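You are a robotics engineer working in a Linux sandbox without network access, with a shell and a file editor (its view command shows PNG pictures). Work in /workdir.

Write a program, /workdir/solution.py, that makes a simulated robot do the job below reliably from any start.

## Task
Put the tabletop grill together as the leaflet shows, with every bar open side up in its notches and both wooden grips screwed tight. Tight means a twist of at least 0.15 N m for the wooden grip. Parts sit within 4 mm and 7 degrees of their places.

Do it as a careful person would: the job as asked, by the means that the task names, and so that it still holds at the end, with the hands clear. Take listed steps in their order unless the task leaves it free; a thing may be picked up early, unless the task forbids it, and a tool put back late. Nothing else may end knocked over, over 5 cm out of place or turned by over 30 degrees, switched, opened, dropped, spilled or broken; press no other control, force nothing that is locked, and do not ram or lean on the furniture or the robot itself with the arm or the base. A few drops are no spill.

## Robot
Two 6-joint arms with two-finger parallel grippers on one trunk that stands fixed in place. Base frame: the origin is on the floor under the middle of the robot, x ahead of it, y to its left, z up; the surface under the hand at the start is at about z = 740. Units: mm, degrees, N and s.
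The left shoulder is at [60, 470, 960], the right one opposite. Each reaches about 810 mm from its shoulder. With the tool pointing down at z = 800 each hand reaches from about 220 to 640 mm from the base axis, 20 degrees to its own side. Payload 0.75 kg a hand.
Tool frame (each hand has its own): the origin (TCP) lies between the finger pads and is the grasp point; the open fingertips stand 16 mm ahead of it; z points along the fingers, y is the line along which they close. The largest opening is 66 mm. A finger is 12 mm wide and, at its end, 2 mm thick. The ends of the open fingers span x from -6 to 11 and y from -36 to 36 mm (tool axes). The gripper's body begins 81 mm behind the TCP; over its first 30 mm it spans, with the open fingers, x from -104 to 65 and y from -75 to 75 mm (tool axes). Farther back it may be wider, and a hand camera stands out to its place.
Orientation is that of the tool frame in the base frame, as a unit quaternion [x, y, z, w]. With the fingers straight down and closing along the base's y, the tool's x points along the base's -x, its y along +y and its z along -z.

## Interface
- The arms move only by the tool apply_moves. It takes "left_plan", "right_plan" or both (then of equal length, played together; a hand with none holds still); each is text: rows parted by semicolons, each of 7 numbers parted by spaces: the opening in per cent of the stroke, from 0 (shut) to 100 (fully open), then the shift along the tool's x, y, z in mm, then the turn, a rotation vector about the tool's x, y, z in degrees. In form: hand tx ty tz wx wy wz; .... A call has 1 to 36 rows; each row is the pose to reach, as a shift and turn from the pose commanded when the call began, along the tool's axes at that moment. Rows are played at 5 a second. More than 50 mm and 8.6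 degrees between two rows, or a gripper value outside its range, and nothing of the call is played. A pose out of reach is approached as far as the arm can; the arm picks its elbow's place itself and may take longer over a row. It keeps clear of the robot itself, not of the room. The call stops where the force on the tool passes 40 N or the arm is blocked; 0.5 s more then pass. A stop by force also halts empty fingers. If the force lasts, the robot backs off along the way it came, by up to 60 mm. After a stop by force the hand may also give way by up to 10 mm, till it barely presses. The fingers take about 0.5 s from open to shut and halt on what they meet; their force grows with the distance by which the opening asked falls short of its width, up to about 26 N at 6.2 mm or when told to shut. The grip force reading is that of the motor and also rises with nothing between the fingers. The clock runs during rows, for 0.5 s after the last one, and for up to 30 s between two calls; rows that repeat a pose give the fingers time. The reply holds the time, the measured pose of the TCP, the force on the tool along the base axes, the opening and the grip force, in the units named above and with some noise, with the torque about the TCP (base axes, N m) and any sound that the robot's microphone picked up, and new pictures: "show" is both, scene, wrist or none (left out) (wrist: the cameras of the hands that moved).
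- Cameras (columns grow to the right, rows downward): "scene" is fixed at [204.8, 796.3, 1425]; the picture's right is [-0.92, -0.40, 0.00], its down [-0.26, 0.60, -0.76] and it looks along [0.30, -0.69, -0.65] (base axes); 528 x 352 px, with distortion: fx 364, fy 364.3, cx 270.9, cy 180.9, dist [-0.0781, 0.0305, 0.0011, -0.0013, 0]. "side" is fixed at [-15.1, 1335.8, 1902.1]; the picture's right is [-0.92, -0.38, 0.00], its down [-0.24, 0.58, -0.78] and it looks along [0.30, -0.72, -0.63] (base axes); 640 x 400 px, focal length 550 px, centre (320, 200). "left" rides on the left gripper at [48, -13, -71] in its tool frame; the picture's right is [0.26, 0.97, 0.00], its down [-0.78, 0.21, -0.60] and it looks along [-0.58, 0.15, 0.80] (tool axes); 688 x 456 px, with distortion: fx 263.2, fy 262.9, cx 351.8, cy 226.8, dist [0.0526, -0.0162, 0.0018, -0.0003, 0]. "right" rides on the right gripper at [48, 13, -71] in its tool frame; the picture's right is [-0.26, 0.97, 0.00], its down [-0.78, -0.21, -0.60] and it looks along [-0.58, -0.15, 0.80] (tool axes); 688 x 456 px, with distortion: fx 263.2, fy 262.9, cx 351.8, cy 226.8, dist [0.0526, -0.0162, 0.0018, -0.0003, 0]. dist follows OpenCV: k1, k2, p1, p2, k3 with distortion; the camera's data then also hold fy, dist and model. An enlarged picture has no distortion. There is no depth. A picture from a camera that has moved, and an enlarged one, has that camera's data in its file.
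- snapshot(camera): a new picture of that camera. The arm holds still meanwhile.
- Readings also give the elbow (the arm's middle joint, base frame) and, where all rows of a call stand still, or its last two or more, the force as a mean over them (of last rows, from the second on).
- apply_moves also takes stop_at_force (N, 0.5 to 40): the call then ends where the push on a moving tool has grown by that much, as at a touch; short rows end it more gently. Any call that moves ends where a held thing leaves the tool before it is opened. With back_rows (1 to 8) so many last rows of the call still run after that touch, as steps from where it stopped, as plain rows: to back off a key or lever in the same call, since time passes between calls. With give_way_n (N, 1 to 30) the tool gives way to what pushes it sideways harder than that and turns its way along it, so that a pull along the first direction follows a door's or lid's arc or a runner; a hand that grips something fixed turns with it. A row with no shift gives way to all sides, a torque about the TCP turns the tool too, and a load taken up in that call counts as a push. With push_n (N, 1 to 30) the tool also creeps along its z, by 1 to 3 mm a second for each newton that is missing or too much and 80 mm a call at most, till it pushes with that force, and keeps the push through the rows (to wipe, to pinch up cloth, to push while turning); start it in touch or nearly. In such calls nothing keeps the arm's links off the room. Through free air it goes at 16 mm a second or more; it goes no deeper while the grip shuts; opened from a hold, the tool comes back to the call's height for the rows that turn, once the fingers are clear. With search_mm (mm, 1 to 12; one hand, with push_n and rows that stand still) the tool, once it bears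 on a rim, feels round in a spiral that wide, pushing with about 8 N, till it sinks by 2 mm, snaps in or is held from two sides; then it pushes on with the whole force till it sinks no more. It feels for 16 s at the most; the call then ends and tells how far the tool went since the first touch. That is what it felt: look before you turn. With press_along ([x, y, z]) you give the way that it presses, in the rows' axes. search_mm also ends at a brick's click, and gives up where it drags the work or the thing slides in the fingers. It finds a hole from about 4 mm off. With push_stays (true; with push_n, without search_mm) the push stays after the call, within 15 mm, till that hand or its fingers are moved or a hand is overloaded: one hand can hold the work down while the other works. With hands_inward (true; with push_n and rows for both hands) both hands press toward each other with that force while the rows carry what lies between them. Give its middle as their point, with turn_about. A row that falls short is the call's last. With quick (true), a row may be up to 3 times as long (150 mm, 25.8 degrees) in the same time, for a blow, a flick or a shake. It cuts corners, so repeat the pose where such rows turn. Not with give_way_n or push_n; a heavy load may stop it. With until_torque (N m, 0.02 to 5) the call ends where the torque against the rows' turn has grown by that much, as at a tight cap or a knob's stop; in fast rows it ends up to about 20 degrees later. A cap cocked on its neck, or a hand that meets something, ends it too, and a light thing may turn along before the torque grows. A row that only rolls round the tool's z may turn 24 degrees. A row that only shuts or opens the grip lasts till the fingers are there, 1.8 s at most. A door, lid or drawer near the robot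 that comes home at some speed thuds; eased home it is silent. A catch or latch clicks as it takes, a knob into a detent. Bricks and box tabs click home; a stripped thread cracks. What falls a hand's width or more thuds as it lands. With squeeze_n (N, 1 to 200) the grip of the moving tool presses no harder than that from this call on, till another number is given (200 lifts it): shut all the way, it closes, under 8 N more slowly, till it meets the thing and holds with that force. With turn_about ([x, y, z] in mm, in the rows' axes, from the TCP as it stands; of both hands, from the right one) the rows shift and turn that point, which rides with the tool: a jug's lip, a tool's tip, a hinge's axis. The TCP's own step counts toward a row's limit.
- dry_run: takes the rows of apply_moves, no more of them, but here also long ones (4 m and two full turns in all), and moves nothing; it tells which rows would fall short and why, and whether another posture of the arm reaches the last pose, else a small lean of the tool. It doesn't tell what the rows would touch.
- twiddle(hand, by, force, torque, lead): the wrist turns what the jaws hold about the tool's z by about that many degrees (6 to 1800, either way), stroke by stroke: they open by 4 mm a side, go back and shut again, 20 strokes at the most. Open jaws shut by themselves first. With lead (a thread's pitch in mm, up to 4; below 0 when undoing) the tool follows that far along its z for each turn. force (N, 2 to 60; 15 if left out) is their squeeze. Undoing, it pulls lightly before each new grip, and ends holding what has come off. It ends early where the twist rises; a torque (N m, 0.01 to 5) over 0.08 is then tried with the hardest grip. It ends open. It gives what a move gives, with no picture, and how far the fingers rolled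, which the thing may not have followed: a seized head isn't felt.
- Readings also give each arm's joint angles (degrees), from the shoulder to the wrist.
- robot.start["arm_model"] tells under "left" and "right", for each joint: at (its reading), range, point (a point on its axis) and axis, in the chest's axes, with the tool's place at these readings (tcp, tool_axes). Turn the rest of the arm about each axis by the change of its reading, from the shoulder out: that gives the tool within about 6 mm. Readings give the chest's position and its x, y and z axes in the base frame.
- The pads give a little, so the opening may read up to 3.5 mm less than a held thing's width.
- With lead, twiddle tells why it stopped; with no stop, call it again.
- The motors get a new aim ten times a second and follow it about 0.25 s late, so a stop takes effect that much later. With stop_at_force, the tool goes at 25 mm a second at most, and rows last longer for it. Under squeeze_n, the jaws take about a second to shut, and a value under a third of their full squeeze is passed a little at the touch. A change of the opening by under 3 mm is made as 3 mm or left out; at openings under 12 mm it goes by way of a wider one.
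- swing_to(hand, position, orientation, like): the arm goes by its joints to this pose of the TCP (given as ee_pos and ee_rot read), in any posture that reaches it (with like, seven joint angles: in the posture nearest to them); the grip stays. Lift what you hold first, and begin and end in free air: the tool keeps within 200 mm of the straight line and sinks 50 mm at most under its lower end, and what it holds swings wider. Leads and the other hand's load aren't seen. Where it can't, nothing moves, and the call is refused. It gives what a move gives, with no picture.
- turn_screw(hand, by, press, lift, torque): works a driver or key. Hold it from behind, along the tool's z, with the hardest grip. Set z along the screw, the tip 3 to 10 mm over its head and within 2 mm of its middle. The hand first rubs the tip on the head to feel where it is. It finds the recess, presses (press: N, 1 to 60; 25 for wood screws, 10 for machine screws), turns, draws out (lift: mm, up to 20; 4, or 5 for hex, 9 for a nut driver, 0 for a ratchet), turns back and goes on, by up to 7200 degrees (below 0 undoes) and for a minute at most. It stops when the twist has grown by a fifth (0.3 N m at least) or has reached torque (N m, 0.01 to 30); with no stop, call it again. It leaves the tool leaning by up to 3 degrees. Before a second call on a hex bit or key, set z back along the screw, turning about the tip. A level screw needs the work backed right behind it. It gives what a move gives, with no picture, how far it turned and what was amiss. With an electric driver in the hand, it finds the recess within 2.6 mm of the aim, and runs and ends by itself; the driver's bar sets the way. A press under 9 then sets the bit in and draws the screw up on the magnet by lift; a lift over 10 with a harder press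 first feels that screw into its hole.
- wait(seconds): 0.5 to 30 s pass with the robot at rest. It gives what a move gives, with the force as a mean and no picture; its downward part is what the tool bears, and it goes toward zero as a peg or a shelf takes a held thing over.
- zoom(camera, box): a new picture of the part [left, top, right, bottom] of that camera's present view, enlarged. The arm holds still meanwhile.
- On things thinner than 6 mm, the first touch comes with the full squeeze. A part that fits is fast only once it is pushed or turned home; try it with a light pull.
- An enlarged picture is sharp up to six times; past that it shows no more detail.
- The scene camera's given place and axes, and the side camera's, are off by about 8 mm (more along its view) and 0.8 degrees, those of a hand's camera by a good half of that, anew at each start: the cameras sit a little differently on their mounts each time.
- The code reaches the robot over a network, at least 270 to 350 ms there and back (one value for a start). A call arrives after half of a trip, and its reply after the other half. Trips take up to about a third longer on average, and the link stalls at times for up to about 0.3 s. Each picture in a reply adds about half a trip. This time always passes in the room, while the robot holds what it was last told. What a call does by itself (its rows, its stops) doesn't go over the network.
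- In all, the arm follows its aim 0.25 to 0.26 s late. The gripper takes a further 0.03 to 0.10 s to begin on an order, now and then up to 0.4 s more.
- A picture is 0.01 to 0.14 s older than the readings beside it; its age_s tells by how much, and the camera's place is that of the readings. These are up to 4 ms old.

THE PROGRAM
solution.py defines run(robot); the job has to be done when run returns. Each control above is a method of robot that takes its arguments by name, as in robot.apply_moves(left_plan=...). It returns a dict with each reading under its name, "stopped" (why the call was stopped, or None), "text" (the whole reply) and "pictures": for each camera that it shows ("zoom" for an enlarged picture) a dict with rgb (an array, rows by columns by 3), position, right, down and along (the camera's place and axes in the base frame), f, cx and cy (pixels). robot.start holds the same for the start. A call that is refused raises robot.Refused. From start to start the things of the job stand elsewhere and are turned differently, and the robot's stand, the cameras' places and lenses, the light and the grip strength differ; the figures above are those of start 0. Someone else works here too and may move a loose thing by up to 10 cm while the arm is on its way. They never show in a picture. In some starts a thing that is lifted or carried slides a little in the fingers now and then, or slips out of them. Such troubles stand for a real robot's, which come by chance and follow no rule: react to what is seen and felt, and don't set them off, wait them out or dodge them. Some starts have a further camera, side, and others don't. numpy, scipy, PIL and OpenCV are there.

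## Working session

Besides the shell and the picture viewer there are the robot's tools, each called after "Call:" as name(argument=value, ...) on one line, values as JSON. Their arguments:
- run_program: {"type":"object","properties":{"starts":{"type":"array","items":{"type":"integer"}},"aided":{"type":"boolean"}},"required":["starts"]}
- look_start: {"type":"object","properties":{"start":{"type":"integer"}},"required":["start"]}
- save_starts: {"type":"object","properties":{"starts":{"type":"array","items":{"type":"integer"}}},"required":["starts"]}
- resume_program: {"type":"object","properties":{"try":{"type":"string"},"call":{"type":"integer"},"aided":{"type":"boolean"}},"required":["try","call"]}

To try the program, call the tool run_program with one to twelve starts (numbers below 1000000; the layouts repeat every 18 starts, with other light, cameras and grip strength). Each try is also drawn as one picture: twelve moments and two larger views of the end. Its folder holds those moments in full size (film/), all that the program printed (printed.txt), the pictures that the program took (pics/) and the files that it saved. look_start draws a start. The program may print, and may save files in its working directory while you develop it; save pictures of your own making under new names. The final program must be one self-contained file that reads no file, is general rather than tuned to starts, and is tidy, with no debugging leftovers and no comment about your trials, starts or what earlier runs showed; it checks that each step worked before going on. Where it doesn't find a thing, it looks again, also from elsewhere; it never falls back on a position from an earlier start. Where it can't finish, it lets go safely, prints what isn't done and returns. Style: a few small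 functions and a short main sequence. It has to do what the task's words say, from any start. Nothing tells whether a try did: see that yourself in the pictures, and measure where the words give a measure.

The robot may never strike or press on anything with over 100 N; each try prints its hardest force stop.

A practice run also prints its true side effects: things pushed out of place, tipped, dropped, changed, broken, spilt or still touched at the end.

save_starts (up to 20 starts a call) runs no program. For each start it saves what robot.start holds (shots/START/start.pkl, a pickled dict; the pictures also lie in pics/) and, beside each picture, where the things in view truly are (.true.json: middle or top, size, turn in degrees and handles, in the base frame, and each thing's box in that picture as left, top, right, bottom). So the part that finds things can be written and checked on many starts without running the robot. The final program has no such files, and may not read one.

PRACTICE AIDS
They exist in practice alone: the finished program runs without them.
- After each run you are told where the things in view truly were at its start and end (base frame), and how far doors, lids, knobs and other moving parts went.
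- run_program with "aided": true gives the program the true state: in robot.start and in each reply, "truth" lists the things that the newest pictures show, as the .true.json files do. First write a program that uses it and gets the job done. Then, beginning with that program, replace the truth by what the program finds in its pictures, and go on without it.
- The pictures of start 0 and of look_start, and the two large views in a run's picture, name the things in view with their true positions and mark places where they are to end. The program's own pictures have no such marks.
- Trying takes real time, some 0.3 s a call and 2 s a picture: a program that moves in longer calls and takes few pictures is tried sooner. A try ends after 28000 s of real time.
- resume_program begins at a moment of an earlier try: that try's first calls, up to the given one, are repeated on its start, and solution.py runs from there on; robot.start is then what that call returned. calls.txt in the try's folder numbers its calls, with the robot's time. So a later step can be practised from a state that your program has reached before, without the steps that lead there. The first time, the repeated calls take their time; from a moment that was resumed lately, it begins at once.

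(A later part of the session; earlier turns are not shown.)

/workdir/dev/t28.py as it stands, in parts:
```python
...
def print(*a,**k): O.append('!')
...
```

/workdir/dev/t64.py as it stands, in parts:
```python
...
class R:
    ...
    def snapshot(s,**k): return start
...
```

```bash
cd /workdir; cat src/h_look.py src/l_job.py src/z_main.py
```

```text
# ---------------------------------------------------------------- looking

WHOLE_TABLE = (500, 0, 560)


def postures(arm):
    """The joint angles of an arm; of one that holds a part also those in which it may back away from it, or screw it on."""
    if not arm.held:
        return [arm.q]
    rolled = [np.r_[arm.q[:5], angle] for angle in range(-160, 161, 40) if arm.held.kind is WOODEN_GRIP]
    return [arm.q, arm.joints(arm.tool() @ HOVER), *rolled]


def viewpoint(world, arm, points, distances, elevations, unlike, thing=None):
    """Joint angles from which a hand camera sees the points well, and from another side than the directions unlike."""
    count, centre, other = 4000, points.mean(0), world.other(arm)
    azimuth, spin = RANDOM.uniform(-180, 180, (2, count))
    distance, elevation, pitch = (RANDOM.uniform(*ends, count) for ends in (distances, elevations, (14, 28)))
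    cameras = (shift(*centre) @ turn("z", azimuth) @ turn("y", 90 - elevation) @ shift(z=distance) @ turn("x", 180)
               @ turn("z", spin) @ turn("x", -pitch))
    q = arm.joints(cameras @ inv(arm.lens()))
    costs = abs(q - arm.q).max(1) / 300 + abs(q[:, 3]) / 200 + distance / 500
    for direction in unlike:
        costs += np.maximum(0, unit(cameras[:, :3, 3] - centre) @ direction) ** 3
    gaps = np.min([arm_gap(arm, q, other, posture) for posture in postures(other)], 0)
    costs[(joint_room(q) < 3) | (gaps < 25)] = np.inf
    relief, best = obstacles(world), (np.inf, None)
    for k in np.argsort(costs)[:150]:
        if costs[k] < best[0] and relief.room(carry(arm.tool(q[k]), bulk(arm)), 10) > 25:
            view = View(arm.sample, arm, q[k], arm.width)
            seen = unhidden(view.picture, carry(inv(camera_of(view)), points), world.screens(view, thing))
            cost = costs[k] + 3 * (1 - len(seen) / len(points))
            if cost < best[0] and way(arm, q[k], relief, other if other.held else None):
                best = (cost, q[k])
    return best[1]


def take_picture(world, arm, points=None):
    """A picture by a hand camera, enlarged round the points if some are given."""
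    order(world, "wait", seconds=0.5)
    if points is None:
        data = world.robot.snapshot(camera=arm.name)["pictures"][arm.name]
    else:
        pixels = arm.sample.project(carry(inv(arm.tool() @ arm.lens()), points)).clip(0, arm.sample.size)
        size = arm.sample.size * np.clip(((np.ptp(pixels, axis=0) + 24) / arm.sample.size).max(), 0.2, 0.9)
        corner = ((pixels.min(0) + pixels.max(0) - size) / 2).clip(0, arm.sample.size - size)
        data = world.robot.zoom(camera=arm.name, box=np.r_[corner, corner + size].round().tolist())["pictures"]["zoom"]
    return View(Picture(data, arm.cast), arm, inverse(arm.side, shift(*-arm.bias) @ arm.given_tool(data)), arm.width)


def sight(view, point):
    return unit(camera_of(view)[:3, 3] - point)


def look_over(world, arm, area, earlier, enlarge=True):
    """A list with a view of an area (x, y, radius) from another side than the earlier views; empty if there is none."""
    points = np.concatenate([circle(*area[:2], 0, share * area[2], 8)[1:] for share in (0.5, 1)])
    points[:, 2] = np.maximum(TABLE + 20, 3 - relief_of(world.known()).room(points[:, None], 10))
    unlike = [sight(view, points.mean(0)) for view in earlier]
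    q = viewpoint(world, arm, points, (1.2 * area[2] + 120, 1.6 * area[2] + 240), (45, 85), unlike)
    if q is None:
        return []
    travel(world, arm, q)
    return [take_picture(world, arm, np.concatenate([points, points - (0, 0, 25)]) if enlarge else None)]


def looker(world, y):
    """The arm on that side, unless its hand is full."""
    arm = world.arms[int(y < 0)]
    return world.other(arm) if arm.held and abs(y) < 250 else arm


def free_seats(world, kind):
    """Places made for a kind of part, on the boards or in the grill."""
    boards = [(world.box, kind.seats), (world.rack, RACK_SEATS if kind is GRILL_BAR else ()),
              (world.board, HOLDER_SEATS if kind is NOTCHED_BEARER else PEG_SEATS if kind is WOODEN_GRIP else ())]
    seats = [board.pose @ seat for board, seats in boards if board.pose is not None for seat in seats]
    return [seat for seat in seats if not any(is_at(thing, seat, 10) for thing in world.known() if thing.kind is kind)]


def is_at(thing, place, within):
    """Whether a thing sits within so many millimetres, and twice as many degrees, of a place."""
    if thing.pose is None or thing.holder:
        return False
    step = step_of(inv(place @ shift(*thing.shape.middle)) @ thing.pose @ thing.kind.spins @ shift(*thing.shape.middle))
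    ends = step[:, :3] * np.maximum(0.5, np.array([0, 1, 1]) * thing.shape.high[0] * DEG) * (1, 1, len(thing.kind.spins) < 3)
    gaps = np.maximum(norm(step[:, 3:] * (0.8, 0.8, 1), axis=1), norm(ends, axis=1))
    return bool(((gaps < within) & (abs(step[:, 2]) < 20)).any())


def occupant(world, kind, seat, within=3):
    return next((thing for thing in world.known() if thing.kind is kind and is_at(thing, world.box.pose @ seat, within)), None)


def is_shut_in(world, kind):
    """Where several bars sit in their places, the bearers do too, and they and the pan can no longer move."""
    bars = [seat for seat in GRILL_BAR.seats if occupant(world, GRILL_BAR, seat)]
    return kind in (COAL_PAN, NOTCHED_BEARER) and len(bars) > 2


def verify(world, thing, guess, views):
    """Takes two closer looks from other sides at what may be a thing. True if two views agree on its pose."""
    kind, centre, close = thing.kind, carry(guess, thing.shape.middle[None])[0], []
    for _ in range(2):
        for view in look_over(world, looker(world, centre[1]), (*centre[:2], thing.shape.radius + 25), views[-1:] + close):
            close.append(view)
            observe(world, view)
    relief = relief_of(world.known() if kind.grasps else [])
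    stances = turn("x", np.arange(0, 181, 30)) if len(kind.stances) > 2 else kind.stances
    turns = (turn("z", heading(guess)) @ BOTH_WAYS[:, None] @ stances).reshape(-1, 4, 4)
    poses = [guess, *settled(relief, thing.shape, shift(*centre) @ turns @ shift(*-thing.shape.middle))]
    trials = [(pose, leeway(relief, kind, pose), view) for view in close[:1] for pose in poses]
    return (hunt(world, thing, trials + trials_in(world, close, kind, (*centre[:2], 60)), close + views, needed=2)
            or hunt(world, thing, leaning(world, close, kind, (*centre[:2], 60)), close + views, needed=3))


def discover(world, thing, views, area):
    """Tries to find a lost thing anywhere in an area; where it was lost, it may lean on something. True if it is found."""
    before = world.save()
    if not (hunt(world, thing, trials_in(world, views[-1:], thing.kind, area), views)
            or area[:2] == thing.last and hunt(world, thing, leaning(world, views, thing.kind, area), views)):
        return False
    guess = thing.pose
    world.restore(before)
    return verify(world, thing, guess, views)


def search(world, things, views, area):
    """Tries to find lost things in the views, first in their seats and then anywhere in an area."""
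    for anywhere in (False, True):
        failed = []
        for thing in things:
            if thing.pose is None and thing.kind.name not in failed:
                seats = [(seat, SEATED, view) for view in views[-1:] for seat in free_seats(world, thing.kind)]
                if not (discover(world, thing, views, area) if anywhere else hunt(world, thing, seats, views)):
                    failed.append(thing.kind.name)


def find(world, things):
    """Looks for lost things round where they were last, each place from two sides, and then all over the table."""
    places = [(*place, 170) for place in dict.fromkeys(thing.last for thing in things if thing.pose is None)]
    everywhere = [(x, y, 170) for x in (340, 560) for y in range(-500, 501, 200)]
    everywhere.sort(key=lambda area: min((np.hypot(area[0] - x, area[1] - y) for x, y, _ in places), default=0))
    for area in places + everywhere:
        arm, views = looker(world, area[1]), []
        for _ in range(2):
            if all(thing.pose is not None for thing in things):
                return
            for view in look_over(world, arm, area, views):
                views.append(view)
                observe(world, view)
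                search(world, things, views, (*area[:2], area[2] + 60))


def relocate(world, thing, guesses, views):
    """Finds a thing anew: at one of the guesses (pose, spread), in the views, or by looking round. What is on it goes along."""
    riders = [(part, inv(thing.pose) @ part.pose) for part in world.riders(thing)]
    for lost in [thing] + [part for part, _ in riders]:
        lost.lose()
    for view in views:
        observe(world, view)
    if not hunt(world, thing, [(*guess, view) for view in views[-1:] for guess in guesses], views):
        search(world, [thing], views, (*thing.last, 150))
        find(world, [thing])
    if thing.pose is None:
        raise Trouble(f"the {thing.kind.name} is not to be seen")
    for part, pose in riders:
        world.put(part, thing.pose @ pose, SEATED)


def reexamine(world, thing, earlier):
    """Takes a close look at a thing that has not shown where it should, and looks for it if it is not there."""
    if is_shut_in(world, thing.kind) and world.box.bears(thing.pose):
        return
    close = look_over(world, looker(world, thing.pose[1, 3]), (*thing.pose[:2, 3], min(170, thing.shape.radius + 25)), earlier)
    if close and thing not in observe(world, close[0]):
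        relocate(world, thing, [(thing.pose, ANYHOW if thing.kind.grasps else LEVEL)], close)


def inspect(world):
    """Looks at the grill from two sides."""
    views, shown, matched = [], [], []
    for arm in world.arms:
        for view in look_over(world, arm, (*world.box.pose[:2, 3], 150), views):
            views.append(view)
            matched += observe(world, view)
            shown += [part for part in world.riders(world.box) if shows_much(world, view, part)]
    for thing in [world.box] + world.riders(world.box):
        if thing not in matched and (thing in shown or thing is world.box):
            reexamine(world, thing, views)


def find_board(world, board, views, bare, mix_ups):
    """A board is known by what lies on it. That also matches one place on, or turned, so its bare outline decides."""
    before, kind = world.save(), board.kind
    if board.pose is None and hunt(world, board, trials_in(world, views, kind, WHOLE_TABLE), views, least=200):
        guess, close = board.pose, []
        world.restore(before)
        for _ in range(2):
            close += look_over(world, looker(world, guess[1, 3]), (*guess[:2, 3], 170), close)
        views += close
        board.kind = kind._replace(shape=bare, tint=ANY_COLOUR)
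        if not hunt(world, board, [(guess @ step, LEVEL, view) for view in close for step in mix_ups], views[::-1]):
            board.kind = kind


def find_boards(world, views):
    """True once the firebox, the rack of bars and the board with the other parts are found."""
    if world.box.pose is not None or hunt(world, world.box, trials_in(world, views, BOX, WHOLE_TABLE), views, least=200):
        find_board(world, world.rack, views, RACK, shift(y=[-30, 0, 30]))
        find_board(world, world.board, views, BOARD, [*shift(y=[-38, 0, 38]), *shift(y=[112, 150, 188]) @ turn("z", 180)])
    return all(board.pose is not None for board in world.things[:3])


def survey(world):
    """Learns how the cameras sit and finds the firebox, the boards and the parts that have seats on them."""
    world.barriers = [block((150, 999), (-800, 800), (TABLE, 860)), block((620, 999), (-800, 800), (TABLE, 1010))]
    for arm in world.arms:
        swing(world, arm, HOME)
    views = []
    for attempt in range(3):
        for arm in world.arms:
            own = [view for view in views if view.arm is arm]
            for y in (0, 380, 0, 330):
                own += look_over(world, arm, (480, -y * arm.side, 170), own[-2::-2], enlarge=False)
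            views = [view for view in views if view.arm is not arm] + own
            if world.box.pose is None:
                world.learn_mount(arm, [view.picture for view in own])
        if find_boards(world, views):
            break
    if world.box.pose is None:
        raise Trouble("the firebox is not to be seen")
    world.barriers = leaflet_room(world.box)
    world.table = table_top(world, views)
    for thing in world.things[3:]:
        hunt(world, thing, [(seat, SEATED, views[-1]) for seat in free_seats(world, thing.kind)[len(thing.kind.seats):]], views[::-1])
        board = world.rack if thing.kind is GRILL_BAR else world.board
        thing.last = thing.last if board.pose is None else tuple(board.pose[:2, 3])


def table_top(world, views):
    """Points that are surely on the table: under the boards, and from there to its near edge, where that shows."""
    corners = np.concatenate([carry(board.pose, board.shape.corners)[:, :2] for board in world.known()])
    xs, scores = corners[:, 0].min() - np.arange(0, 160, 2), 0
    for view in views:
        picture, back = unexplained(world, view), inv(camera_of(view))
        points = carry(back, block(xs, np.arange(-550, 551, 10), [TABLE])).reshape(len(xs), -1, 3)
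        normals = picture.normals(points, back[:3, 1]) * picture.shows(points)[..., None]
        scores = scores + picture.rate(picture.project(points), normals, 1.5)
    edge = xs[np.argmax(scores > max(0.25, 0.8 * scores.max()))]
    return np.concatenate([corners, np.column_stack([np.full(len(corners), edge), corners[:, 1]])])


def leaflet_room(box):
    """Steps that enclose the leaflet, which leans back behind the firebox."""
    x, y = carry(box.pose, FIREBOX.corners)[:, 0].max() + 55, box.pose[1, 3]
    return [block((x + 30 * k, 999), (y - 250, y + 250), (TABLE, TABLE + 52 * (k + 1))) for k in range(5)]


# ---------------------------------------------------------------- the job

def withdraw(world, arm):
    with contextlib.suppress(Trouble):
        if arm.opening < OPEN:
            let_go(world, arm, arm.opening or min(OPEN, arm.width + 8))
    with contextlib.suppress(Trouble):
        if not is_home(arm):
            travel(world, arm, HOME)


@contextlib.contextmanager
def attempt(world):
    """After a step that fails, empty hands go home, so that another try can begin."""
    try:
        yield
    except (Trouble, ValueError) as trouble:
        print("A step failed:", trouble)
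        for arm in sorted(world.arms, key=lambda arm: arm.adrift) * 2:
            if not arm.held:
                withdraw(world, arm)
        if world.box.pose is None:
            raise


def is_done(world, kind, seat):
    """A grip must also have been felt to be tight; twice, if it looks a little out of place."""
    if kind is not WOODEN_GRIP:
        return bool(occupant(world, kind, seat, 15 if is_shut_in(world, kind) else 3))
    thing = occupant(world, kind, seat, 8)
    return bool(thing) and thing.tight >= (1 if occupant(world, kind, seat) else 2)


def missing(world, kinds):
    return [kind.name for kind in kinds for seat in kind.seats if not is_done(world, kind, seat)]


def put_back(world, thing):
    step = step_to(world, 0, thing.holder, thing.grasp, thing.source)
    lower(world, thing, step, 6)
    leave(world, thing, step)


def next_step(world, kind, seat, spoken_for, ahead=False):
    """The part to move next for a seat, and how. One in a hand, astray in the grill or dropped goes first."""
    goal, things = world.box.pose @ seat, [thing for thing in world.things if thing.kind is kind and thing not in spoken_for]
    for thing in [arm.held for arm in world.arms if arm.held]:
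        step = thing in things and route(world, thing, goal, ahead)
        if step and step.cost < np.inf and thing.failures % 3:
            return thing, step
        put_back(world, thing)
    for thing in world.things:
        if thing.pose is not None and thing.misses > 2:
            reexamine(world, thing, [])
    find(world, things)
    options, others = [], [other for other in kind.seats if not np.allclose(other, seat)]
    seated = [occupant(world, kind, other, 8 if kind is WOODEN_GRIP else 3) for other in others]
    for thing in things:
        if thing.pose is not None and not (kind is WOODEN_GRIP and thing in seated):
            step = route(world, thing, world.box.pose @ seat, ahead)
            urgency = 100 if thing in world.riders(world.box) else 20 * (thing.failures == 1)
            options.append((step.cost + (5 if thing in seated else -urgency), thing, step))
    cost, thing, step = min(options, key=lambda option: option[0], default=(np.inf, None, None))
    if cost == np.inf:
        world.tries[kind.name] += 1 if options else 4
        hemmed = [thing for _, thing, _ in options if thing not in seated and grasp_costs(world, thing, thing.pose[None]) == np.inf]
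        if hemmed and not ahead:
            shove(world, RANDOM.choice(hemmed))
        raise Trouble(f"no {kind.name} could be taken to its place")
    return thing, step


def move_part(world, thing, step):
    """Takes a part one step on its way, to a relay or to its seat. A grip is screwed on there."""
    screwed, again = step.final and thing.kind is WOODEN_GRIP, bool(thing.holder)
    thing.failures += 1
    if screwed and is_at(thing, step.board.pose @ step.place, 8):
        withdraw(world, world.other(step.arm))
        close_on(world, thing, step.arm, step.grasp)
    else:
        if not again:
            pick(world, thing, step.arm, step.grasp)
        slack = 9 if screwed else 4.5 if thing.kind.spins is ALL_ROUND else 2.2
        if lower(world, thing, step, slack) > slack + 5 * again:
            raise Trouble(f"the {thing.kind.name} does not go in")
    tight = thing.tight + 1 if screwed and screw_tight(world, thing, step) else 0
    leave(world, thing, step)
    thing.tight = tight
    thing.failures -= is_at(thing, step.board.pose @ step.place, 3 if step.final else 10)


def make_ready(world, kind):
    """Passes parts to the hand that is to fit them, while the empty firebox can still serve for that."""
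    ready = []
    for _ in range(5 * len(kind.seats)):
        with attempt(world):
            if len(ready) < len(kind.seats):
                thing, step = next_step(world, kind, kind.seats[len(ready)], ready, ahead=True)
                if step.final:
                    ready.append(thing)
                else:
                    move_part(world, thing, step)
    world.tries.clear()


def install(world, kind):
    """Fills a kind's seats, the farthest first, until each part is seen to sit in its place or too many tries are spent."""
    bearers = is_shut_in(world, NOTCHED_BEARER) or all(occupant(world, NOTCHED_BEARER, seat, 6) for seat in NOTCHED_BEARER.seats)
    if is_shut_in(world, kind) or kind is GRILL_BAR and not bearers:
        return
    seats = kind.seats[np.argsort(-stretches(world, kind, world.box.pose)[0])]
    while world.tries[kind.name] < 3 * len(seats) + 10:
        filled = list(itertools.takewhile(lambda seat: is_done(world, kind, seat), seats))
        if len(filled) == len(seats):
            return
        world.tries[kind.name] += 1
        with attempt(world):
            move_part(world, *next_step(world, kind, seats[len(filled)], [occupant(world, kind, seat) for seat in filled]))


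def assemble(world, kinds):
    """Fits what is missing of these kinds, in their order, and looks the work over."""
    for _ in range(3):
        for kind in kinds:
            install(world, kind)
        with attempt(world):
            inspect(world)
        if not missing(world, kinds):
            return


def retire(world):
    """Sets down what a hand still holds, takes both hands away and tells what is not done."""
    for arm in world.arms * 2:
        with contextlib.suppress(Trouble, ValueError):
            if arm.held and world.box.pose is not None:
                put_back(world, arm.held)
        withdraw(world, arm)
    left = [kind.name for kind in LEAFLET_ORDER] if world.box.pose is None else missing(world, LEAFLET_ORDER)
    print("Not done: " + ", ".join(left) if left else "The grill is put together.")


def run(robot):
    arms = [Arm(name, robot.start) for name in ("left", "right")]
    kinds = [BOX, PARTS_BOARD, BAR_RACK] + [kind for kind in LEAFLET_ORDER for _ in kind.seats]
    world = World(robot, arms, [Thing(kind) for kind in kinds])
    try:
        survey(world)
        with attempt(world):
            find(world, world.things)
        draw_near(world)
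        for kind in (WOODEN_GRIP, GREASE_CUP):
            make_ready(world, kind)
        for stage in range(len(LEAFLET_ORDER)):
            assemble(world, LEAFLET_ORDER[:stage + 1])
        if missing(world, LEAFLET_ORDER):
            world.tries.clear()
            assemble(world, LEAFLET_ORDER)
    except (Trouble, ValueError) as trouble:
        print("Stopped:", trouble)
    retire(world)
```

```bash
cd /workdir; cat src/c_vision.py; cat dev/hooks.py; cat dev/lp.py; python3 dev/lp.py 042_start223 1700 1800; cat runs/042_start223/printed.txt | head -30
```

```text
# ---------------------------------------------------------------- pictures

class Picture:
    """A hand camera's picture without distortion or colour cast. Poses given to it are in the camera's axes."""

    def __init__(self, data, cast=0):
        rgb, size = data["rgb"], data["rgb"].shape[1::-1]
        lens = np.array([[data["f"], 0, data["cx"]], [0, data.get("fy", data["f"]), data["cy"]], [0, 0, 1]])
        if "dist" in data:
            straight = cv2.getOptimalNewCameraMatrix(lens, np.array(data["dist"]), size, 0)[0]
            rgb, lens = cv2.undistort(rgb, lens, np.array(data["dist"]), None, straight), straight
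        self.rgb, self.size, self.focal, self.centre = rgb, np.array(size), lens.diagonal()[:2], lens[:2, 2]
        self.log, self.blind = cv2.GaussianBlur(np.log(rgb.astype(np.float32) + 20) - cast, (0, 0), 0.8), 0

    def project(self, points):
        return self.focal * points[..., :2] / np.maximum(points[..., 2:], 1) + self.centre

    def shows(self, points, border=4):
        pixels = self.project(points)
        return (points[..., 2] > 20) & (pixels > border).all(-1) & (pixels < self.size - 1 - border).all(-1)

    def at(self, image, pixels, border=cv2.BORDER_CONSTANT):
        """Reads an image at a table of pixels."""
        parts = np.array_split(pixels.astype(np.float32), 1 + len(pixels) // 30000)
        return np.concatenate([cv2.remap(image, part, None, cv2.INTER_LINEAR, borderMode=border) for part in parts])

    def normals(self, points, along):
        tangent = unit(self.project(points + 0.1 * along) - self.project(points))
        return tangent[..., ::-1] * (-1, 1)

    @functools.lru_cache(24)
    def field(self, blur):
        """How clearly an edge runs through each pixel, as a vector at twice the angle of its normal."""
        if blur:
            return cv2.GaussianBlur(self.field(0), (0, 0), blur)
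        gx, gy = (cv2.Sobel(self.log, cv2.CV_32F, *order) / 4 for order in ((1, 0), (0, 1)))
        doubled = np.dstack([(gx * gx - gy * gy).sum(2), (2 * gx * gy).sum(2)]) * (1 - self.blind)
        return unit(doubled) * np.clip((np.sqrt(norm(doubled, axis=2, keepdims=True)) - 0.03) / 0.2, 0, 1)

    def without(self, pixels):
        """A copy that is blind to the edges at these pixels."""
        picture, mask = copy.copy(self), np.zeros(self.size[::-1], np.uint8)
        mask[tuple(np.round(pixels).astype(int).clip(0, self.size - 1).T[::-1])] = 1
        picture.blind = cv2.dilate(mask, np.ones((5, 5), np.uint8))[..., None]
        return picture

    def rate(self, pixels, normals, blur):
        """For each row of pixels, how well the picture's edges agree with the given normals."""
        doubled = np.stack([normals[..., 0] ** 2 - normals[..., 1] ** 2, 2 * normals.prod(-1)], -1)
        return (self.at(self.field(blur), pixels) * doubled.astype(np.float32)).sum(-1).mean(-1)

    def tint(self, points, weights):
        """How well the colours at each row of points suit a thing, from -1 to 1."""
        colours = self.at(self.log, self.project(points))
        return (np.clip(colours @ weights[:3] + weights[3], -1, 1) * self.shows(points)).mean(-1)

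    def nearest_edges(self, pixels, normals, reach):
        """How far along its normal each pixel's nearest edge lies, and how clear it is (0 to 1)."""
        steps = np.arange(-reach - 2, reach + 3)
        across = pixels[:, None] + normals[:, None] * steps[:, None]
        profile = np.mean([self.at(self.log, across + t * normals[:, None, ::-1] * (1, -1), cv2.BORDER_REPLICATE)
                           for t in (-3, -1.5, 0, 1.5, 3)], 0)
        slope = norm(profile[:, 2:] - profile[:, :-2], axis=2)
        peaks = (slope[:, 1:-1] >= slope[:, :-2]) & (slope[:, 1:-1] > slope[:, 2:])
        best = (np.minimum(slope[:, 1:-1], 0.3) * peaks * np.exp(-2 * (steps[2:-2] / reach) ** 2)).argmax(1)
        rows = np.arange(len(best))
        a, b, c = (slope[rows, best + k] for k in range(3))
        offset = steps[2:-2][best] + np.clip(0.5 * (a - c) / (a - 2 * b + c - 1e-9), -0.5, 0.5)
        return offset, np.clip((b - 0.025) / 0.1, 0, 1) * peaks[rows, best]

    def slopes(self, pose, points):
        """How the pixels of a shape's points move with a small step of the shape."""
        moved = carry(pose @ frame(1e-3 * np.eye(6)), points)
        return np.moveaxis(self.project(moved) - self.project(carry(pose, points)), 0, -1) * 1e3


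def unhidden(picture, points, screens):
    """Indices of the points that the picture shows; screens are (shape, pose, margin) that may hide them."""
    shown = np.flatnonzero(picture.shows(points))
    for screen, place, margin in screens:
        own, eye = carry(inv(place), points[shown]), inv(place)[:3, 3]
        near = np.flatnonzero(norm(np.cross(unit(own - eye), screen.middle - eye), axis=1) < screen.radius + margin)
        if len(near):
            shown = np.delete(shown, near[screen.hides(own[near], eye, margin)])
    return shown


def visible(picture, shape, pose, screens):
    shown = shape.seen_from(inv(pose)[:3, 3])
    return shown[unhidden(picture, carry(pose, shape.points[shown]), screens)]


def sweep(picture, shape, shown, pose, doubt):
    """Tries many poses drawn with the covariance doubt, then ever closer round the best ones."""
    shown = shown[:160]
    points, root = carry(pose, shape.points[shown]), np.linalg.cholesky(doubt)
    pixels, normals = picture.project(points), picture.normals(points, shape.along[shown] @ pose[:3, :3].T)
    moves = (picture.slopes(pose, shape.points[shown]) @ root).astype(np.float32)
    spread = np.sqrt((moves ** 2).sum((1, 2)).mean())
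    draws, scale = np.zeros((1, 6)), 1.3
    while scale * spread > 0.5:
        blur = np.clip(np.round(scale * spread / 3) / 2, 0.5, 4)
        children = np.repeat(draws, (int(min(3000, 300 * spread)) if len(draws) == 1 else 750) // len(draws), 0)
        draws = np.concatenate([draws, children + scale * RANDOM.normal(size=children.shape)])
        shifted = pixels + (draws.astype(np.float32) @ moves.reshape(-1, 6).T).reshape(len(draws), -1, 2)
        score = picture.rate(shifted, normals, blur)
        score -= 0.006 * abs(score.max()) * (draws ** 2).sum(1)
        draws, scale = draws[np.argsort(-score)[:25]], scale * 0.45
    return pose @ frame(root @ draws[0]), norm(moves @ draws[0], axis=1).mean()


def align(picture, shape, pose, doubt, screens=()):
    """Fits a shape's edges near a pose; None where too little of it shows."""
    start, prior, moved = pose, inv(doubt), np.inf
    for share in (1, 0.15, 0):
        if moved > 2:
            shown = visible(picture, shape, pose, screens)
        if len(shown) < 12:
            return None
        if share and moved > 8:
            pose, moved = sweep(picture, shape, shown, pose, share * doubt)
    for reach in (4, 3, 3):
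        points = carry(pose, shape.points[shown])
        normals = picture.normals(points, shape.along[shown] @ pose[:3, :3].T)
        offset, clarity = picture.nearest_edges(picture.project(points), normals, reach)
        J = np.einsum("ni,nij->nj", normals, picture.slopes(pose, shape.points[shown]))
        scale = picture.focal[0] / points[:, 2]
        trust, step = clarity * np.minimum(1, 0.6 * scale) / (6 + scale ** 2), np.zeros(6)
        for _ in range(3):
            weight = trust / (1 + ((offset - J @ step) / (0.4 * reach)) ** 2) ** 2
            information, pull = J.T @ (J * weight[:, None]), J.T @ (weight * offset)
            step = solve(information + prior, pull - prior @ step_of(inv(start) @ pose))
        pose = pose @ frame(step)
    met = clarity * (abs(offset - J @ step) < 1 + 0.15 * scale)
    return Fit(pose, met.mean(), len(shown), information, pull - information @ step)




# ======== development hooks
import pickle, time, traceback, os
np.set_printoptions(precision=2, suppress=True, linewidth=200)
LOG = open("log.txt", "w"); MOVES = []; DRAGS = []; STATE = {"n": 0, "t": 0, "pic": 0, "world": None, "cpu": time.process_time()}
def log(*a):
    print(f"[{STATE['n']:4d} {STATE['t']:5.0f}]", *a, file=LOG, flush=True)
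def nm(t): return t.kind.name.split()[-1] + str(STATE["world"].things.index(t))
def rel(t):
    w = STATE["world"]
    if t.pose is None: return "lost"
    P = t.where(); c = carry(P, t.shape.middle[None])[0]
    s = f"c={c.round(1)} yaw={heading(P):.1f} tilt={np.degrees(np.arccos(min(1, P[2, 2]))):.1f}"
    if len(t.kind.seats) and w.box.pose is not None:
        st = step_of(inv(w.box.pose @ t.kind.seats[:, None] @ t.kind.spins).reshape(-1, 4, 4) @ P); k = (norm(st[:, 3:], axis=1) + norm(st[:, :3], axis=1) * .1).argmin()
        if norm(st[k, 3:]) < 60: s += f" seat{k // len(t.kind.spins)} {st[k]}"
    return s
LIMIT = [3000, 16]
class Abort(Exception): pass
class Spy:
    def __init__(self, robot): self.robot = robot; self.start = robot.start; self.Refused = robot.Refused
    def __getattr__(self, name):
        f = getattr(self.robot, name)
        def call(**k):
            if STATE["t"] > LIMIT[0] or STATE.get("troubles", 0) > LIMIT[1]: log("ABORT"); raise Abort()
            r = f(**k); STATE["n"] += 1; STATE["t"] = r.get("time", STATE["t"]); STATE["last"] = r
            if r.get("stopped"): log("STOPPED", name, r["stopped"])
            extra = [l for l in r["text"].splitlines() if l.strip() and not l.startswith(("time", "left_", "right_", "chest", "left joints", "right joints"))]
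            if extra and name not in ("snapshot", "zoom"): log("  text", name, extra)
            if "truth" in r and r["truth"]: STATE["truth"] = r["truth"]
            return r
        return call
def wrap(name, before=None, after=None):
    f = globals()[name]
    def g(*a, **k):
        c = before(*a, **k) if before else None
        r = f(*a, **k)
        if after: after(r, c, *a, **k)
        return r
    globals()[name] = g
def draw(world, view, tag):
    pic = view.picture; im = np.ascontiguousarray((255 * (pic.rgb / 255.) ** (1 / 1.4)).astype(np.uint8))
    for t in world.known():
        M = world.relative(view, t)[0]
        for u in pic.project(carry(M, t.shape.points[visible(pic, t.shape, M, world.screens(view, t))])):
            cv2.circle(im, tuple(int(v) for v in np.round(u * 16)), 10, (0, 255, 255) if t.kind.grasps else (0, 255, 0), -1, cv2.LINE_AA, 4)
    cv2.putText(im, f"{view_id(view)} {view.arm.name} {tag}", (4, im.shape[0] - 8), 0, .6, (255, 255, 0), 2)
    cv2.imwrite(f"v{view_id(view):04d}.jpg", im[..., ::-1], [cv2.IMWRITE_JPEG_QUALITY, 88])
def view_id(view): return view.picture.__dict__.setdefault("n", STATE["n"])
wrap("take_picture", after=lambda r, c, *a, **k: view_id(r))
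_fit = World.fit; FITS = {}
def fit_(self, view, thing, spread):
    f = _fit(self, view, thing, spread)
    if f: FITS[thing] = (f, step_of(inv(self.relative(view, thing)[0] @ shift(*thing.shape.middle)) @ f.pose @ shift(*thing.shape.middle)))
    return f
World.fit = fit_
def observed(r, c, world, view, *a):
    log("  see", view_id(view), view.arm.name, f"f{view.picture.focal[0]:.0f}", " ".join(f"{nm(t)}{'' if t in r else '!'}:{f.count}/{f.quality:.2f}/{norm(g[3:]):.1f}" for t, (f, g) in FITS.items() if f.count > 25))
    for t in world.known():
        if t.holder: log("    held", nm(t), step_of(t.pose @ t.grasp.tool), rel(t), "sd", np.sqrt(world.doubt[t.slot, t.slot].diagonal()))
    draw(world, view, "")
wrap("observe", lambda *a: FITS.clear(), observed)
wrap("hunt", after=lambda r, c, w, t, trials, views, **k: (len(trials) and log("  hunt", nm(t), len(trials), rel(t)), r and t.kind.grasps and draw(w, views[-1], "hunt")))
def nudged(r, c, w, arm, tool, marks, *a):
    e = carry(arm.tool(), marks) - carry(tool, marks); d = arm.tool()[:3, 3] - c
    log("    nudge", arm.name, "moved", d, "err", e.mean(0), f"max {norm(e[:, :2], axis=1).max():.1f} elbow {arm.q[2]:.0f} F", STATE["last"][arm.name + "_ft_force"])
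wrap("nudge", lambda w, arm, *a: arm.tool()[:3, 3], nudged)
wrap("insert", lambda w, t, *a: log("insert", nm(t), rel(t)), lambda r, c, w, t, place, *a: log("inserted", round(r, 1), nm(t), step_of(inv(place) @ t.where())))
def followed(r, c, w, arm, path, **k):
    MOVES.append((arm.name, c[0], np.array(path), arm.sense.copy(), arm.aim.copy(), arm.q.copy(), bool(arm.held), k.get("onward", False)))
    if k.get("onward"): return
    e = step_of(inv(arm.tool(path[-1])) @ arm.tool()); log("    move", arm.name, len(path), "err", arm.tool(path[-1])[:3, :3] @ e[3:], f"{norm(e[:3]):.2f}", "dq", arm.q - path[-1], "F", STATE["last"][arm.name + "_ft_force"], "w", arm.width)
wrap("follow", lambda w, arm, path, **k: (arm.q.copy(), arm.sense.copy(), arm.aim.copy()), followed)
wrap("route", after=lambda r, c, w, t, goal, *a: log("route", nm(t), f"{r.cost:.1f}", r.arm.name, step_of(turn("y", 180) @ r.grasp.tool @ shift(4, 0, 16)).round(0), "goal" if r.final else f"relay {(r.board.pose @ r.place)[:3, 3].round()} {r.place[2, 2]:.1f}"))
wrap("pick", lambda w, t, *a: log("pick", nm(t), rel(t)), lambda r, c, w, t, arm, *a: log("picked w", arm.width, step_of(t.pose @ t.grasp.tool)))
wrap("lower", lambda w, t, *a: log("lower", nm(t)))
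wrap("leave", after=lambda r, c, w, t, *a: log("PUT", nm(t), rel(t)))
wrap("relocate", after=lambda r, c, w, t, *a: log("relocated", nm(t), rel(t)))
wrap("find", lambda w, ts: [log("FIND", nm(t), t.last) for t in ts if t.pose is None])
wrap("drag", lambda w, spot, target: (log("DRAG", spot[:2, 3], w.box.pose[:2, 3], heading(w.box.pose).round(1), "to", target[:2, 3], heading(target).round(1)), w.box.pose)[1],
     lambda r, c, w, spot, target: (DRAGS.append((spot, c, target, w.box.pose)), log("DRAGGED", w.box.pose[:2, 3], heading(w.box.pose).round(1), "short", shortfall(w, w.box.pose))))
def rolled(r, c, w, arm, angle, *a, **k):
    seat = min(w.box.pose @ WOODEN_GRIP.seats, key=lambda s: norm((s - arm.tool())[:3, 3])); T = inv(seat) @ arm.tool()
    log("  roll", arm.name, f"{c:.0f}->{arm.q[5] * arm.side:.0f} tcp", T[:3, 3], "w", arm.width, "T", arm.torque[2], "F", STATE["last"][arm.name + "_ft_force"])
wrap("roll", lambda w, arm, *a, **k: arm.q[5] * arm.side, rolled)
wrap("screw_tight", after=lambda r, c, w, t, *a: log("SCREWED", r))
wrap("verify", lambda w, t, g, *a: log("VERIFY", nm(t), g[:3, 3], g[2, 2].round(2)), lambda r, c, w, t, *a: log("verified", r, rel(t)))
wrap("reexamine", lambda w, t, *a: log("REEXAMINE", nm(t), t.misses, rel(t)))
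wrap("plan_shove", lambda w, t: log("SHOVE", nm(t), rel(t)), lambda r, c, w, t: log("shove", r[0].name, (r[1] @ shift(4, 0, 16))[:3, 3], r[1][:3, 2], r[2]))
wrap("shows_rims", after=lambda r, c, w, v, t: log("rims", nm(t), r))
wrap("lay_aside", lambda w, t: log("LAY_ASIDE", nm(t)))
wrap("inspect", lambda w: log("INSPECT"))
wrap("put_back", lambda w, t: log("PUT_BACK", nm(t)))
wrap("let_go", lambda w, arm, *a: arm.held and log("let_go", rel(arm.held)))
wrap("survey", lambda w: STATE.update(world=w), lambda r, c, w: ([log("FOUND", nm(t), rel(t)) for t in w.things], [log(a.name, a.errors) for a in w.arms], log("edge", w.table[:, 0].min())))
_trouble = Trouble.__init__
def trouble_(self, *a): _trouble(self, *a); log("TROUBLE", *a); STATE["troubles"] = STATE.get("troubles", 0) + 1
Trouble.__init__ = trouble_
_run = run
def run(robot):
    try: _run(Spy(robot))
    except Abort: print("aborted by the development hooks")
    except Exception: log(traceback.format_exc()); raise
    finally:
        pickle.dump(MOVES, open("moves.pkl", "wb")); pickle.dump(DRAGS, open("drags.pkl", "wb")); w = STATE["world"]
        for t in w.things: log("END", nm(t), rel(t))
        for a in w.arms: log(a.name, "trim", a.trim)
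        log("cpu", time.process_time() - STATE["cpu"])
import glob,sys
run,a,b=sys.argv[1],float(sys.argv[2]),float(sys.argv[3])
L=[l.split() for l in open(f'/workdir/runs/{run}/calls.txt')]
P=[l for l in L if l[-1] in('snapshot','zoom')]
F=sorted([f for f in glob.glob(f'/workdir/runs/{run}/pics/*.png') if not f.split('/')[-1].startswith('000')],key=lambda f:int(f.split('/')[-1].split('_')[0]))
print(' '.join(f"{f.split('/')[-1][:-4]}@{l[0]}/{float(l[1]):.0f}s" for f,l in zip(F,P) if a<float(l[1])<b))
900_left@848/1741s 902_zoom@850/1743s 906_right@853/1750s 924_zoom@871/1786s 927_zoom@874/1795s
A step failed: stopped in row 9 (right hand): the held thing left the tool; the commanded pose is now the measured one
A step failed: the grease gutter has moved
A step failed: stopped in row 5 (right hand): the held thing left the tool; the commanded pose is now the measured one
A step failed: no wooden grip could be taken to its place
A step failed: no wooden grip could be taken to its place
A step failed: no wooden grip could be taken to its place
A step failed: no wooden grip could be taken to its place
A step failed: no wooden grip could be taken to its place
A step failed: no wooden grip could be taken to its place
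A step failed: no wooden grip could be taken to its place
Not done: wooden grip
```

```bash
cd /workdir; sed -n 840,876p runs/042_start223/calls.txt | cut -c1-150; cd runs/042_start223/pics; python3 /workdir/dev/mont.py 2 1.0 900_left.png 902_zoom.png 906_right.png 924_zoom.png 927_zoom.png 2>&1 | tail -2; ls /workdir/pics/m.png; ls | grep m.png; cat /workdir/dev/mont.py
```

```text
840 1730.8 s apply_moves
841 1731.9 s apply_moves
842 1733.0 s apply_moves
843 1734.3 s apply_moves
844 1735.5 s apply_moves
845 1737.6 s apply_moves
846 1739.6 s apply_moves
847 1741.0 s wait
848 1741.3 s snapshot
849 1742.9 s wait
850 1743.3 s zoom
851 1748.2 s apply_moves
852 1749.6 s wait
853 1749.9 s snapshot
854 1752.7 s apply_moves
855 1753.8 s apply_moves
856 1754.9 s apply_moves
857 1756.0 s apply_moves
858 1757.0 s apply_moves
859 1758.3 s apply_moves
860 1760.8 s apply_moves
861 1762.0 s swing_to
862 1767.3 s apply_moves
863 1768.6 s apply_moves
864 1770.9 s apply_moves
865 1772.8 s apply_moves
866 1773.9 s swing_to
867 1777.8 s apply_moves
868 1783.5 s apply_moves
869 1784.5 s apply_moves
870 1785.9 s wait
871 1786.3 s zoom
872 1792.9 s apply_moves
873 1794.3 s wait
874 1794.7 s zoom
875 1799.5 s apply_moves
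876 1800.9 s wait
/workdir/pics/m.png
038_zoom.png
042_zoom.png
046_zoom.png
050_zoom.png
054_zoom.png
058_zoom.png
063_zoom.png
067_zoom.png
070_zoom.png
074_zoom.png
077_zoom.png
082_zoom.png
086_zoom.png
1001_zoom.png
1004_zoom.png
1007_zoom.png
1010_zoom.png
1013_zoom.png
1016_zoom.png
1023_zoom.png
1026_zoom.png
1029_zoom.png
1032_zoom.png
1035_zoom.png
1038_zoom.png
1041_zoom.png
1044_zoom.png
1047_zoom.png
1050_zoom.png
1053_zoom.png
1056_zoom.png
1059_zoom.png
1062_zoom.png
1066_zoom.png
1069_zoom.png
1072_zoom.png
1075_zoom.png
1078_zoom.png
1081_zoom.png
1084_zoom.png
1087_zoom.png
1090_zoom.png
1093_zoom.png
1096_zoom.png
1099_zoom.png
1102_zoom.png
1105_zoom.png
1112_zoom.png
1115_zoom.png
1118_zoom.png
1121_zoom.png
1124_zoom.png
1127_zoom.png
1130_zoom.png
1133_zoom.png
1136_zoom.png
1139_zoom.png
1142_zoom.png
1145_zoom.png
1148_zoom.png
1152_zoom.png
1156_zoom.png
1159_zoom.png
1162_zoom.png
1166_zoom.png
1169_zoom.png
1172_zoom.png
1175_zoom.png
1178_zoom.png
1181_zoom.png
1184_zoom.png
1188_zoom.png
1191_zoom.png
1197_zoom.png
1200_zoom.png
1203_zoom.png
1207_zoom.png
1210_zoom.png
1213_zoom.png
1216_zoom.png
1219_zoom.png
1222_zoom.png
1225_zoom.png
1228_zoom.png
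1231_zoom.png
1234_zoom.png
1238_zoom.png
1242_zoom.png
1245_zoom.png
1248_zoom.png
1251_zoom.png
1254_zoom.png
1257_zoom.png
1261_zoom.png
1264_zoom.png
1267_zoom.png
1270_zoom.png
1274_zoom.png
1277_zoom.png
1281_zoom.png
1284_zoom.png
1287_zoom.png
1290_zoom.png
1293_zoom.png
1296_zoom.png
1304_zoom.png
1307_zoom.png
1310_zoom.png
1314_zoom.png
1317_zoom.png
1320_zoom.png
1323_zoom.png
1326_zoom.png
1329_zoom.png
1332_zoom.png
1335_zoom.png
1338_zoom.png
1341_zoom.png
1344_zoom.png
1347_zoom.png
1350_zoom.png
1353_zoom.png
1356_zoom.png
1359_zoom.png
1362_zoom.png
1365_zoom.png
1368_zoom.png
1372_zoom.png
1375_zoom.png
1378_zoom.png
1381_zoom.png
1384_zoom.png
1387_zoom.png
1393_zoom.png
1396_zoom.png
1399_zoom.png
1402_zoom.png
1405_zoom.png
1408_zoom.png
1411_zoom.png
1415_zoom.png
1418_zoom.png
1421_zoom.png
1424_zoom.png
1427_zoom.png
1431_zoom.png
1434_zoom.png
1437_zoom.png
1441_zoom.png
1444_zoom.png
1447_zoom.png
1450_zoom.png
1453_zoom.png
1457_zoom.png
1460_zoom.png
1463_zoom.png
1467_zoom.png
1470_zoom.png
1473_zoom.png
1477_zoom.png
1480_zoom.png
1483_zoom.png
1486_zoom.png
1493_zoom.png
1496_zoom.png
1499_zoom.png
1502_zoom.png
1505_zoom.png
1508_zoom.png
1512_zoom.png
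1515_zoom.png
1518_zoom.png
1521_zoom.png
1524_zoom.png
1527_zoom.png
1530_zoom.png
1536_zoom.png
1539_zoom.png
1542_zoom.png
1545_zoom.png
1548_zoom.png
1552_zoom.png
1555_zoom.png
1559_zoom.png
1562_zoom.png
1565_zoom.png
1568_zoom.png
1571_zoom.png
1574_zoom.png
1580_zoom.png
1583_zoom.png
1586_zoom.png
1589_zoom.png
1592_zoom.png
1595_zoom.png
173_zoom.png
183_zoom.png
200_zoom.png
214_zoom.png
235_zoom.png
239_zoom.png
242_zoom.png
259_zoom.png
270_zoom.png
290_zoom.png
304_zoom.png
321_zoom.png
335_zoom.png
354_zoom.png
369_zoom.png
372_zoom.png
375_zoom.png
397_zoom.png
410_zoom.png
415_zoom.png
418_zoom.png
423_zoom.png
426_zoom.png
429_zoom.png
452_zoom.png
469_zoom.png
472_zoom.png
475_zoom.png
494_zoom.png
512_zoom.png
528_zoom.png
546_zoom.png
549_zoom.png
552_zoom.png
573_zoom.png
590_zoom.png
610_zoom.png
613_zoom.png
616_zoom.png
630_zoom.png
646_zoom.png
661_zoom.png
678_zoom.png
697_zoom.png
713_zoom.png
732_zoom.png
750_zoom.png
767_zoom.png
785_zoom.png
802_zoom.png
819_zoom.png
834_zoom.png
837_zoom.png
840_zoom.png
856_zoom.png
902_zoom.png
924_zoom.png
927_zoom.png
930_zoom.png
933_zoom.png
936_zoom.png
939_zoom.png
942_zoom.png
946_zoom.png
949_zoom.png
953_zoom.png
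956_zoom.png
959_zoom.png
962_zoom.png
965_zoom.png
968_zoom.png
971_zoom.png
974_zoom.png
977_zoom.png
980_zoom.png
984_zoom.png
988_zoom.png
991_zoom.png
994_zoom.png
997_zoom.png
import sys
from PIL import Image
a=sys.argv[1:]; cols=int(a[0]); sc=float(a[1]); rot=False
if a[2]=='r': rot=True; a=a[1:]
ims=[Image.open(f).convert('RGB') for f in a[2:]]
W=int(max(i.size[0] for i in ims)*sc); H=int(max(i.size[1] for i in ims)*sc)
m=Image.new('RGB',(W*cols,H*((len(ims)+cols-1)//cols)))
for k,i in enumerate(ims):
    if rot: i=i.rotate(180)
    m.paste(i.resize((int(i.size[0]*sc),int(i.size[1]*sc)),Image.LANCZOS),((k%cols)*W,(k//cols)*H))
m.save('/workdir/pics/m.png')
```

View /workdir/pics/m.png

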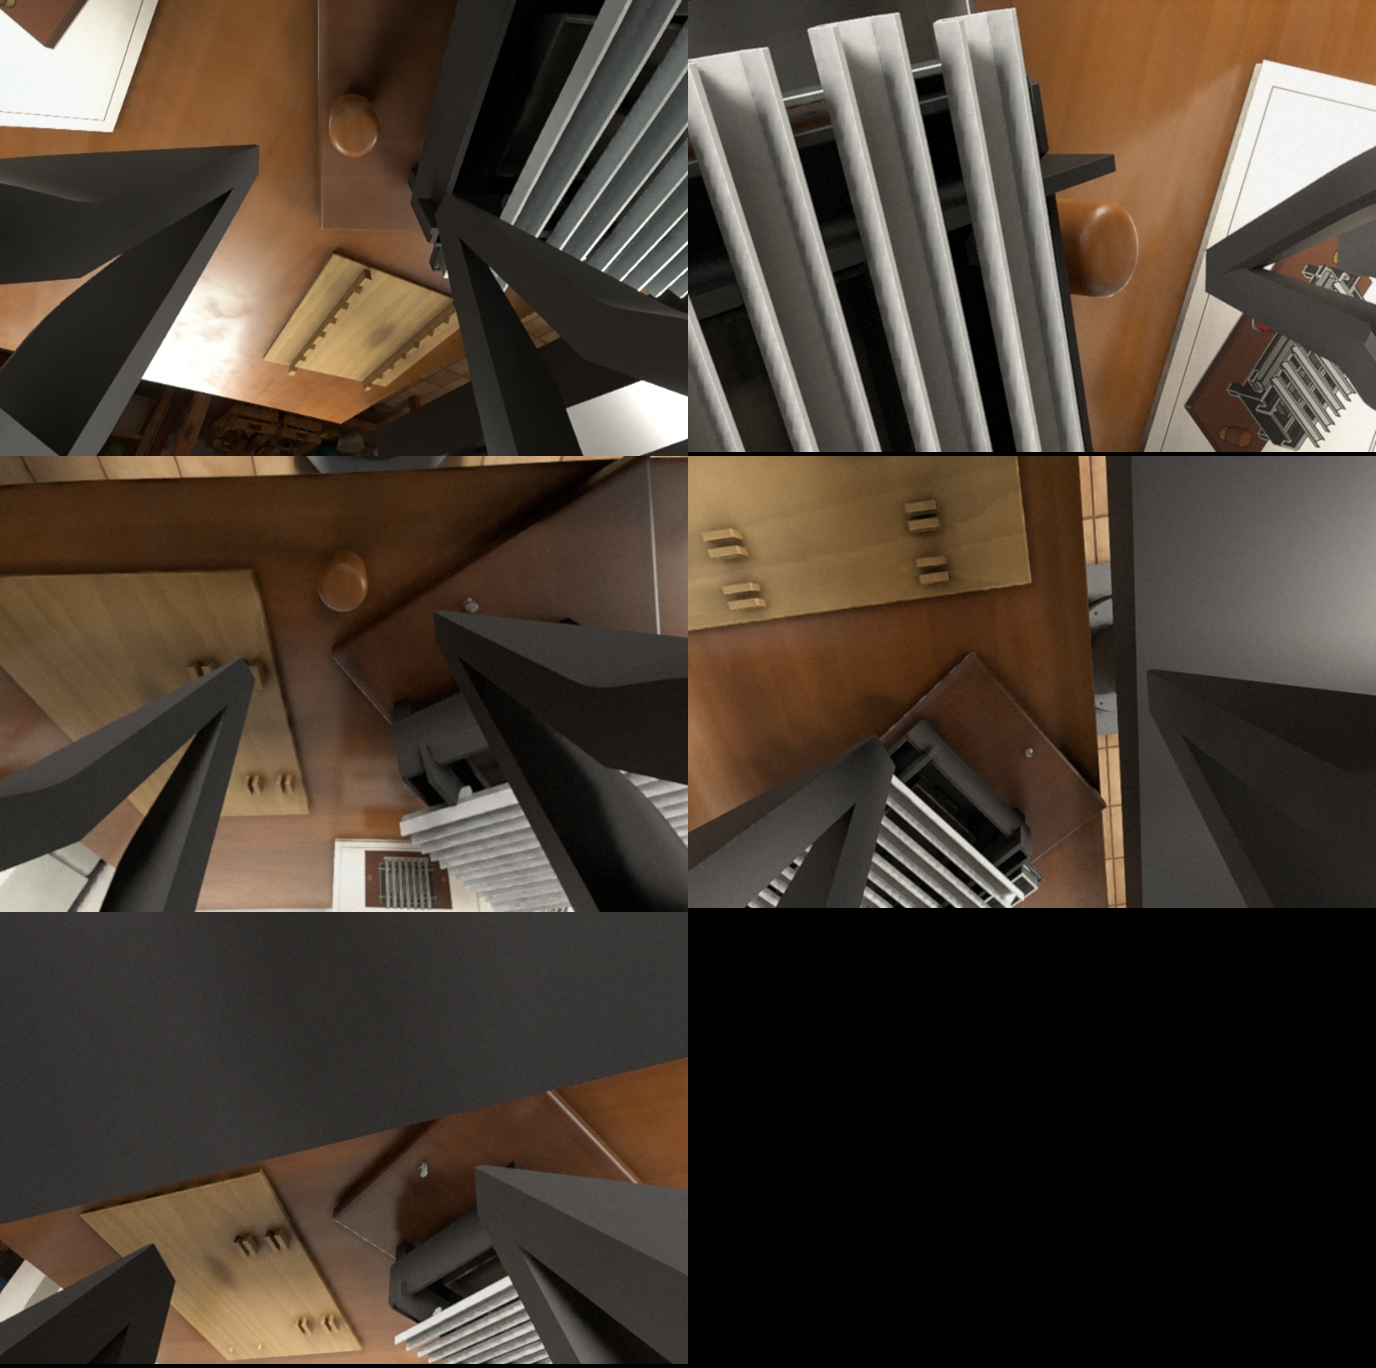

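```bash
cd /workdir; ls runs/042_start223; cp solution.py dev/solution_042.py; cat > solution.py <<'EOF'
def run(robot):
    print(robot.start["text"])
    print({k: v for k, v in robot.start.items() if k.startswith("right") or k == "stopped"})
    robot.snapshot(camera="right")
    robot.snapshot(camera="scene")
EOF
```

```text
calls.txt
film
film.png
pics
printed.txt
solution.py
```

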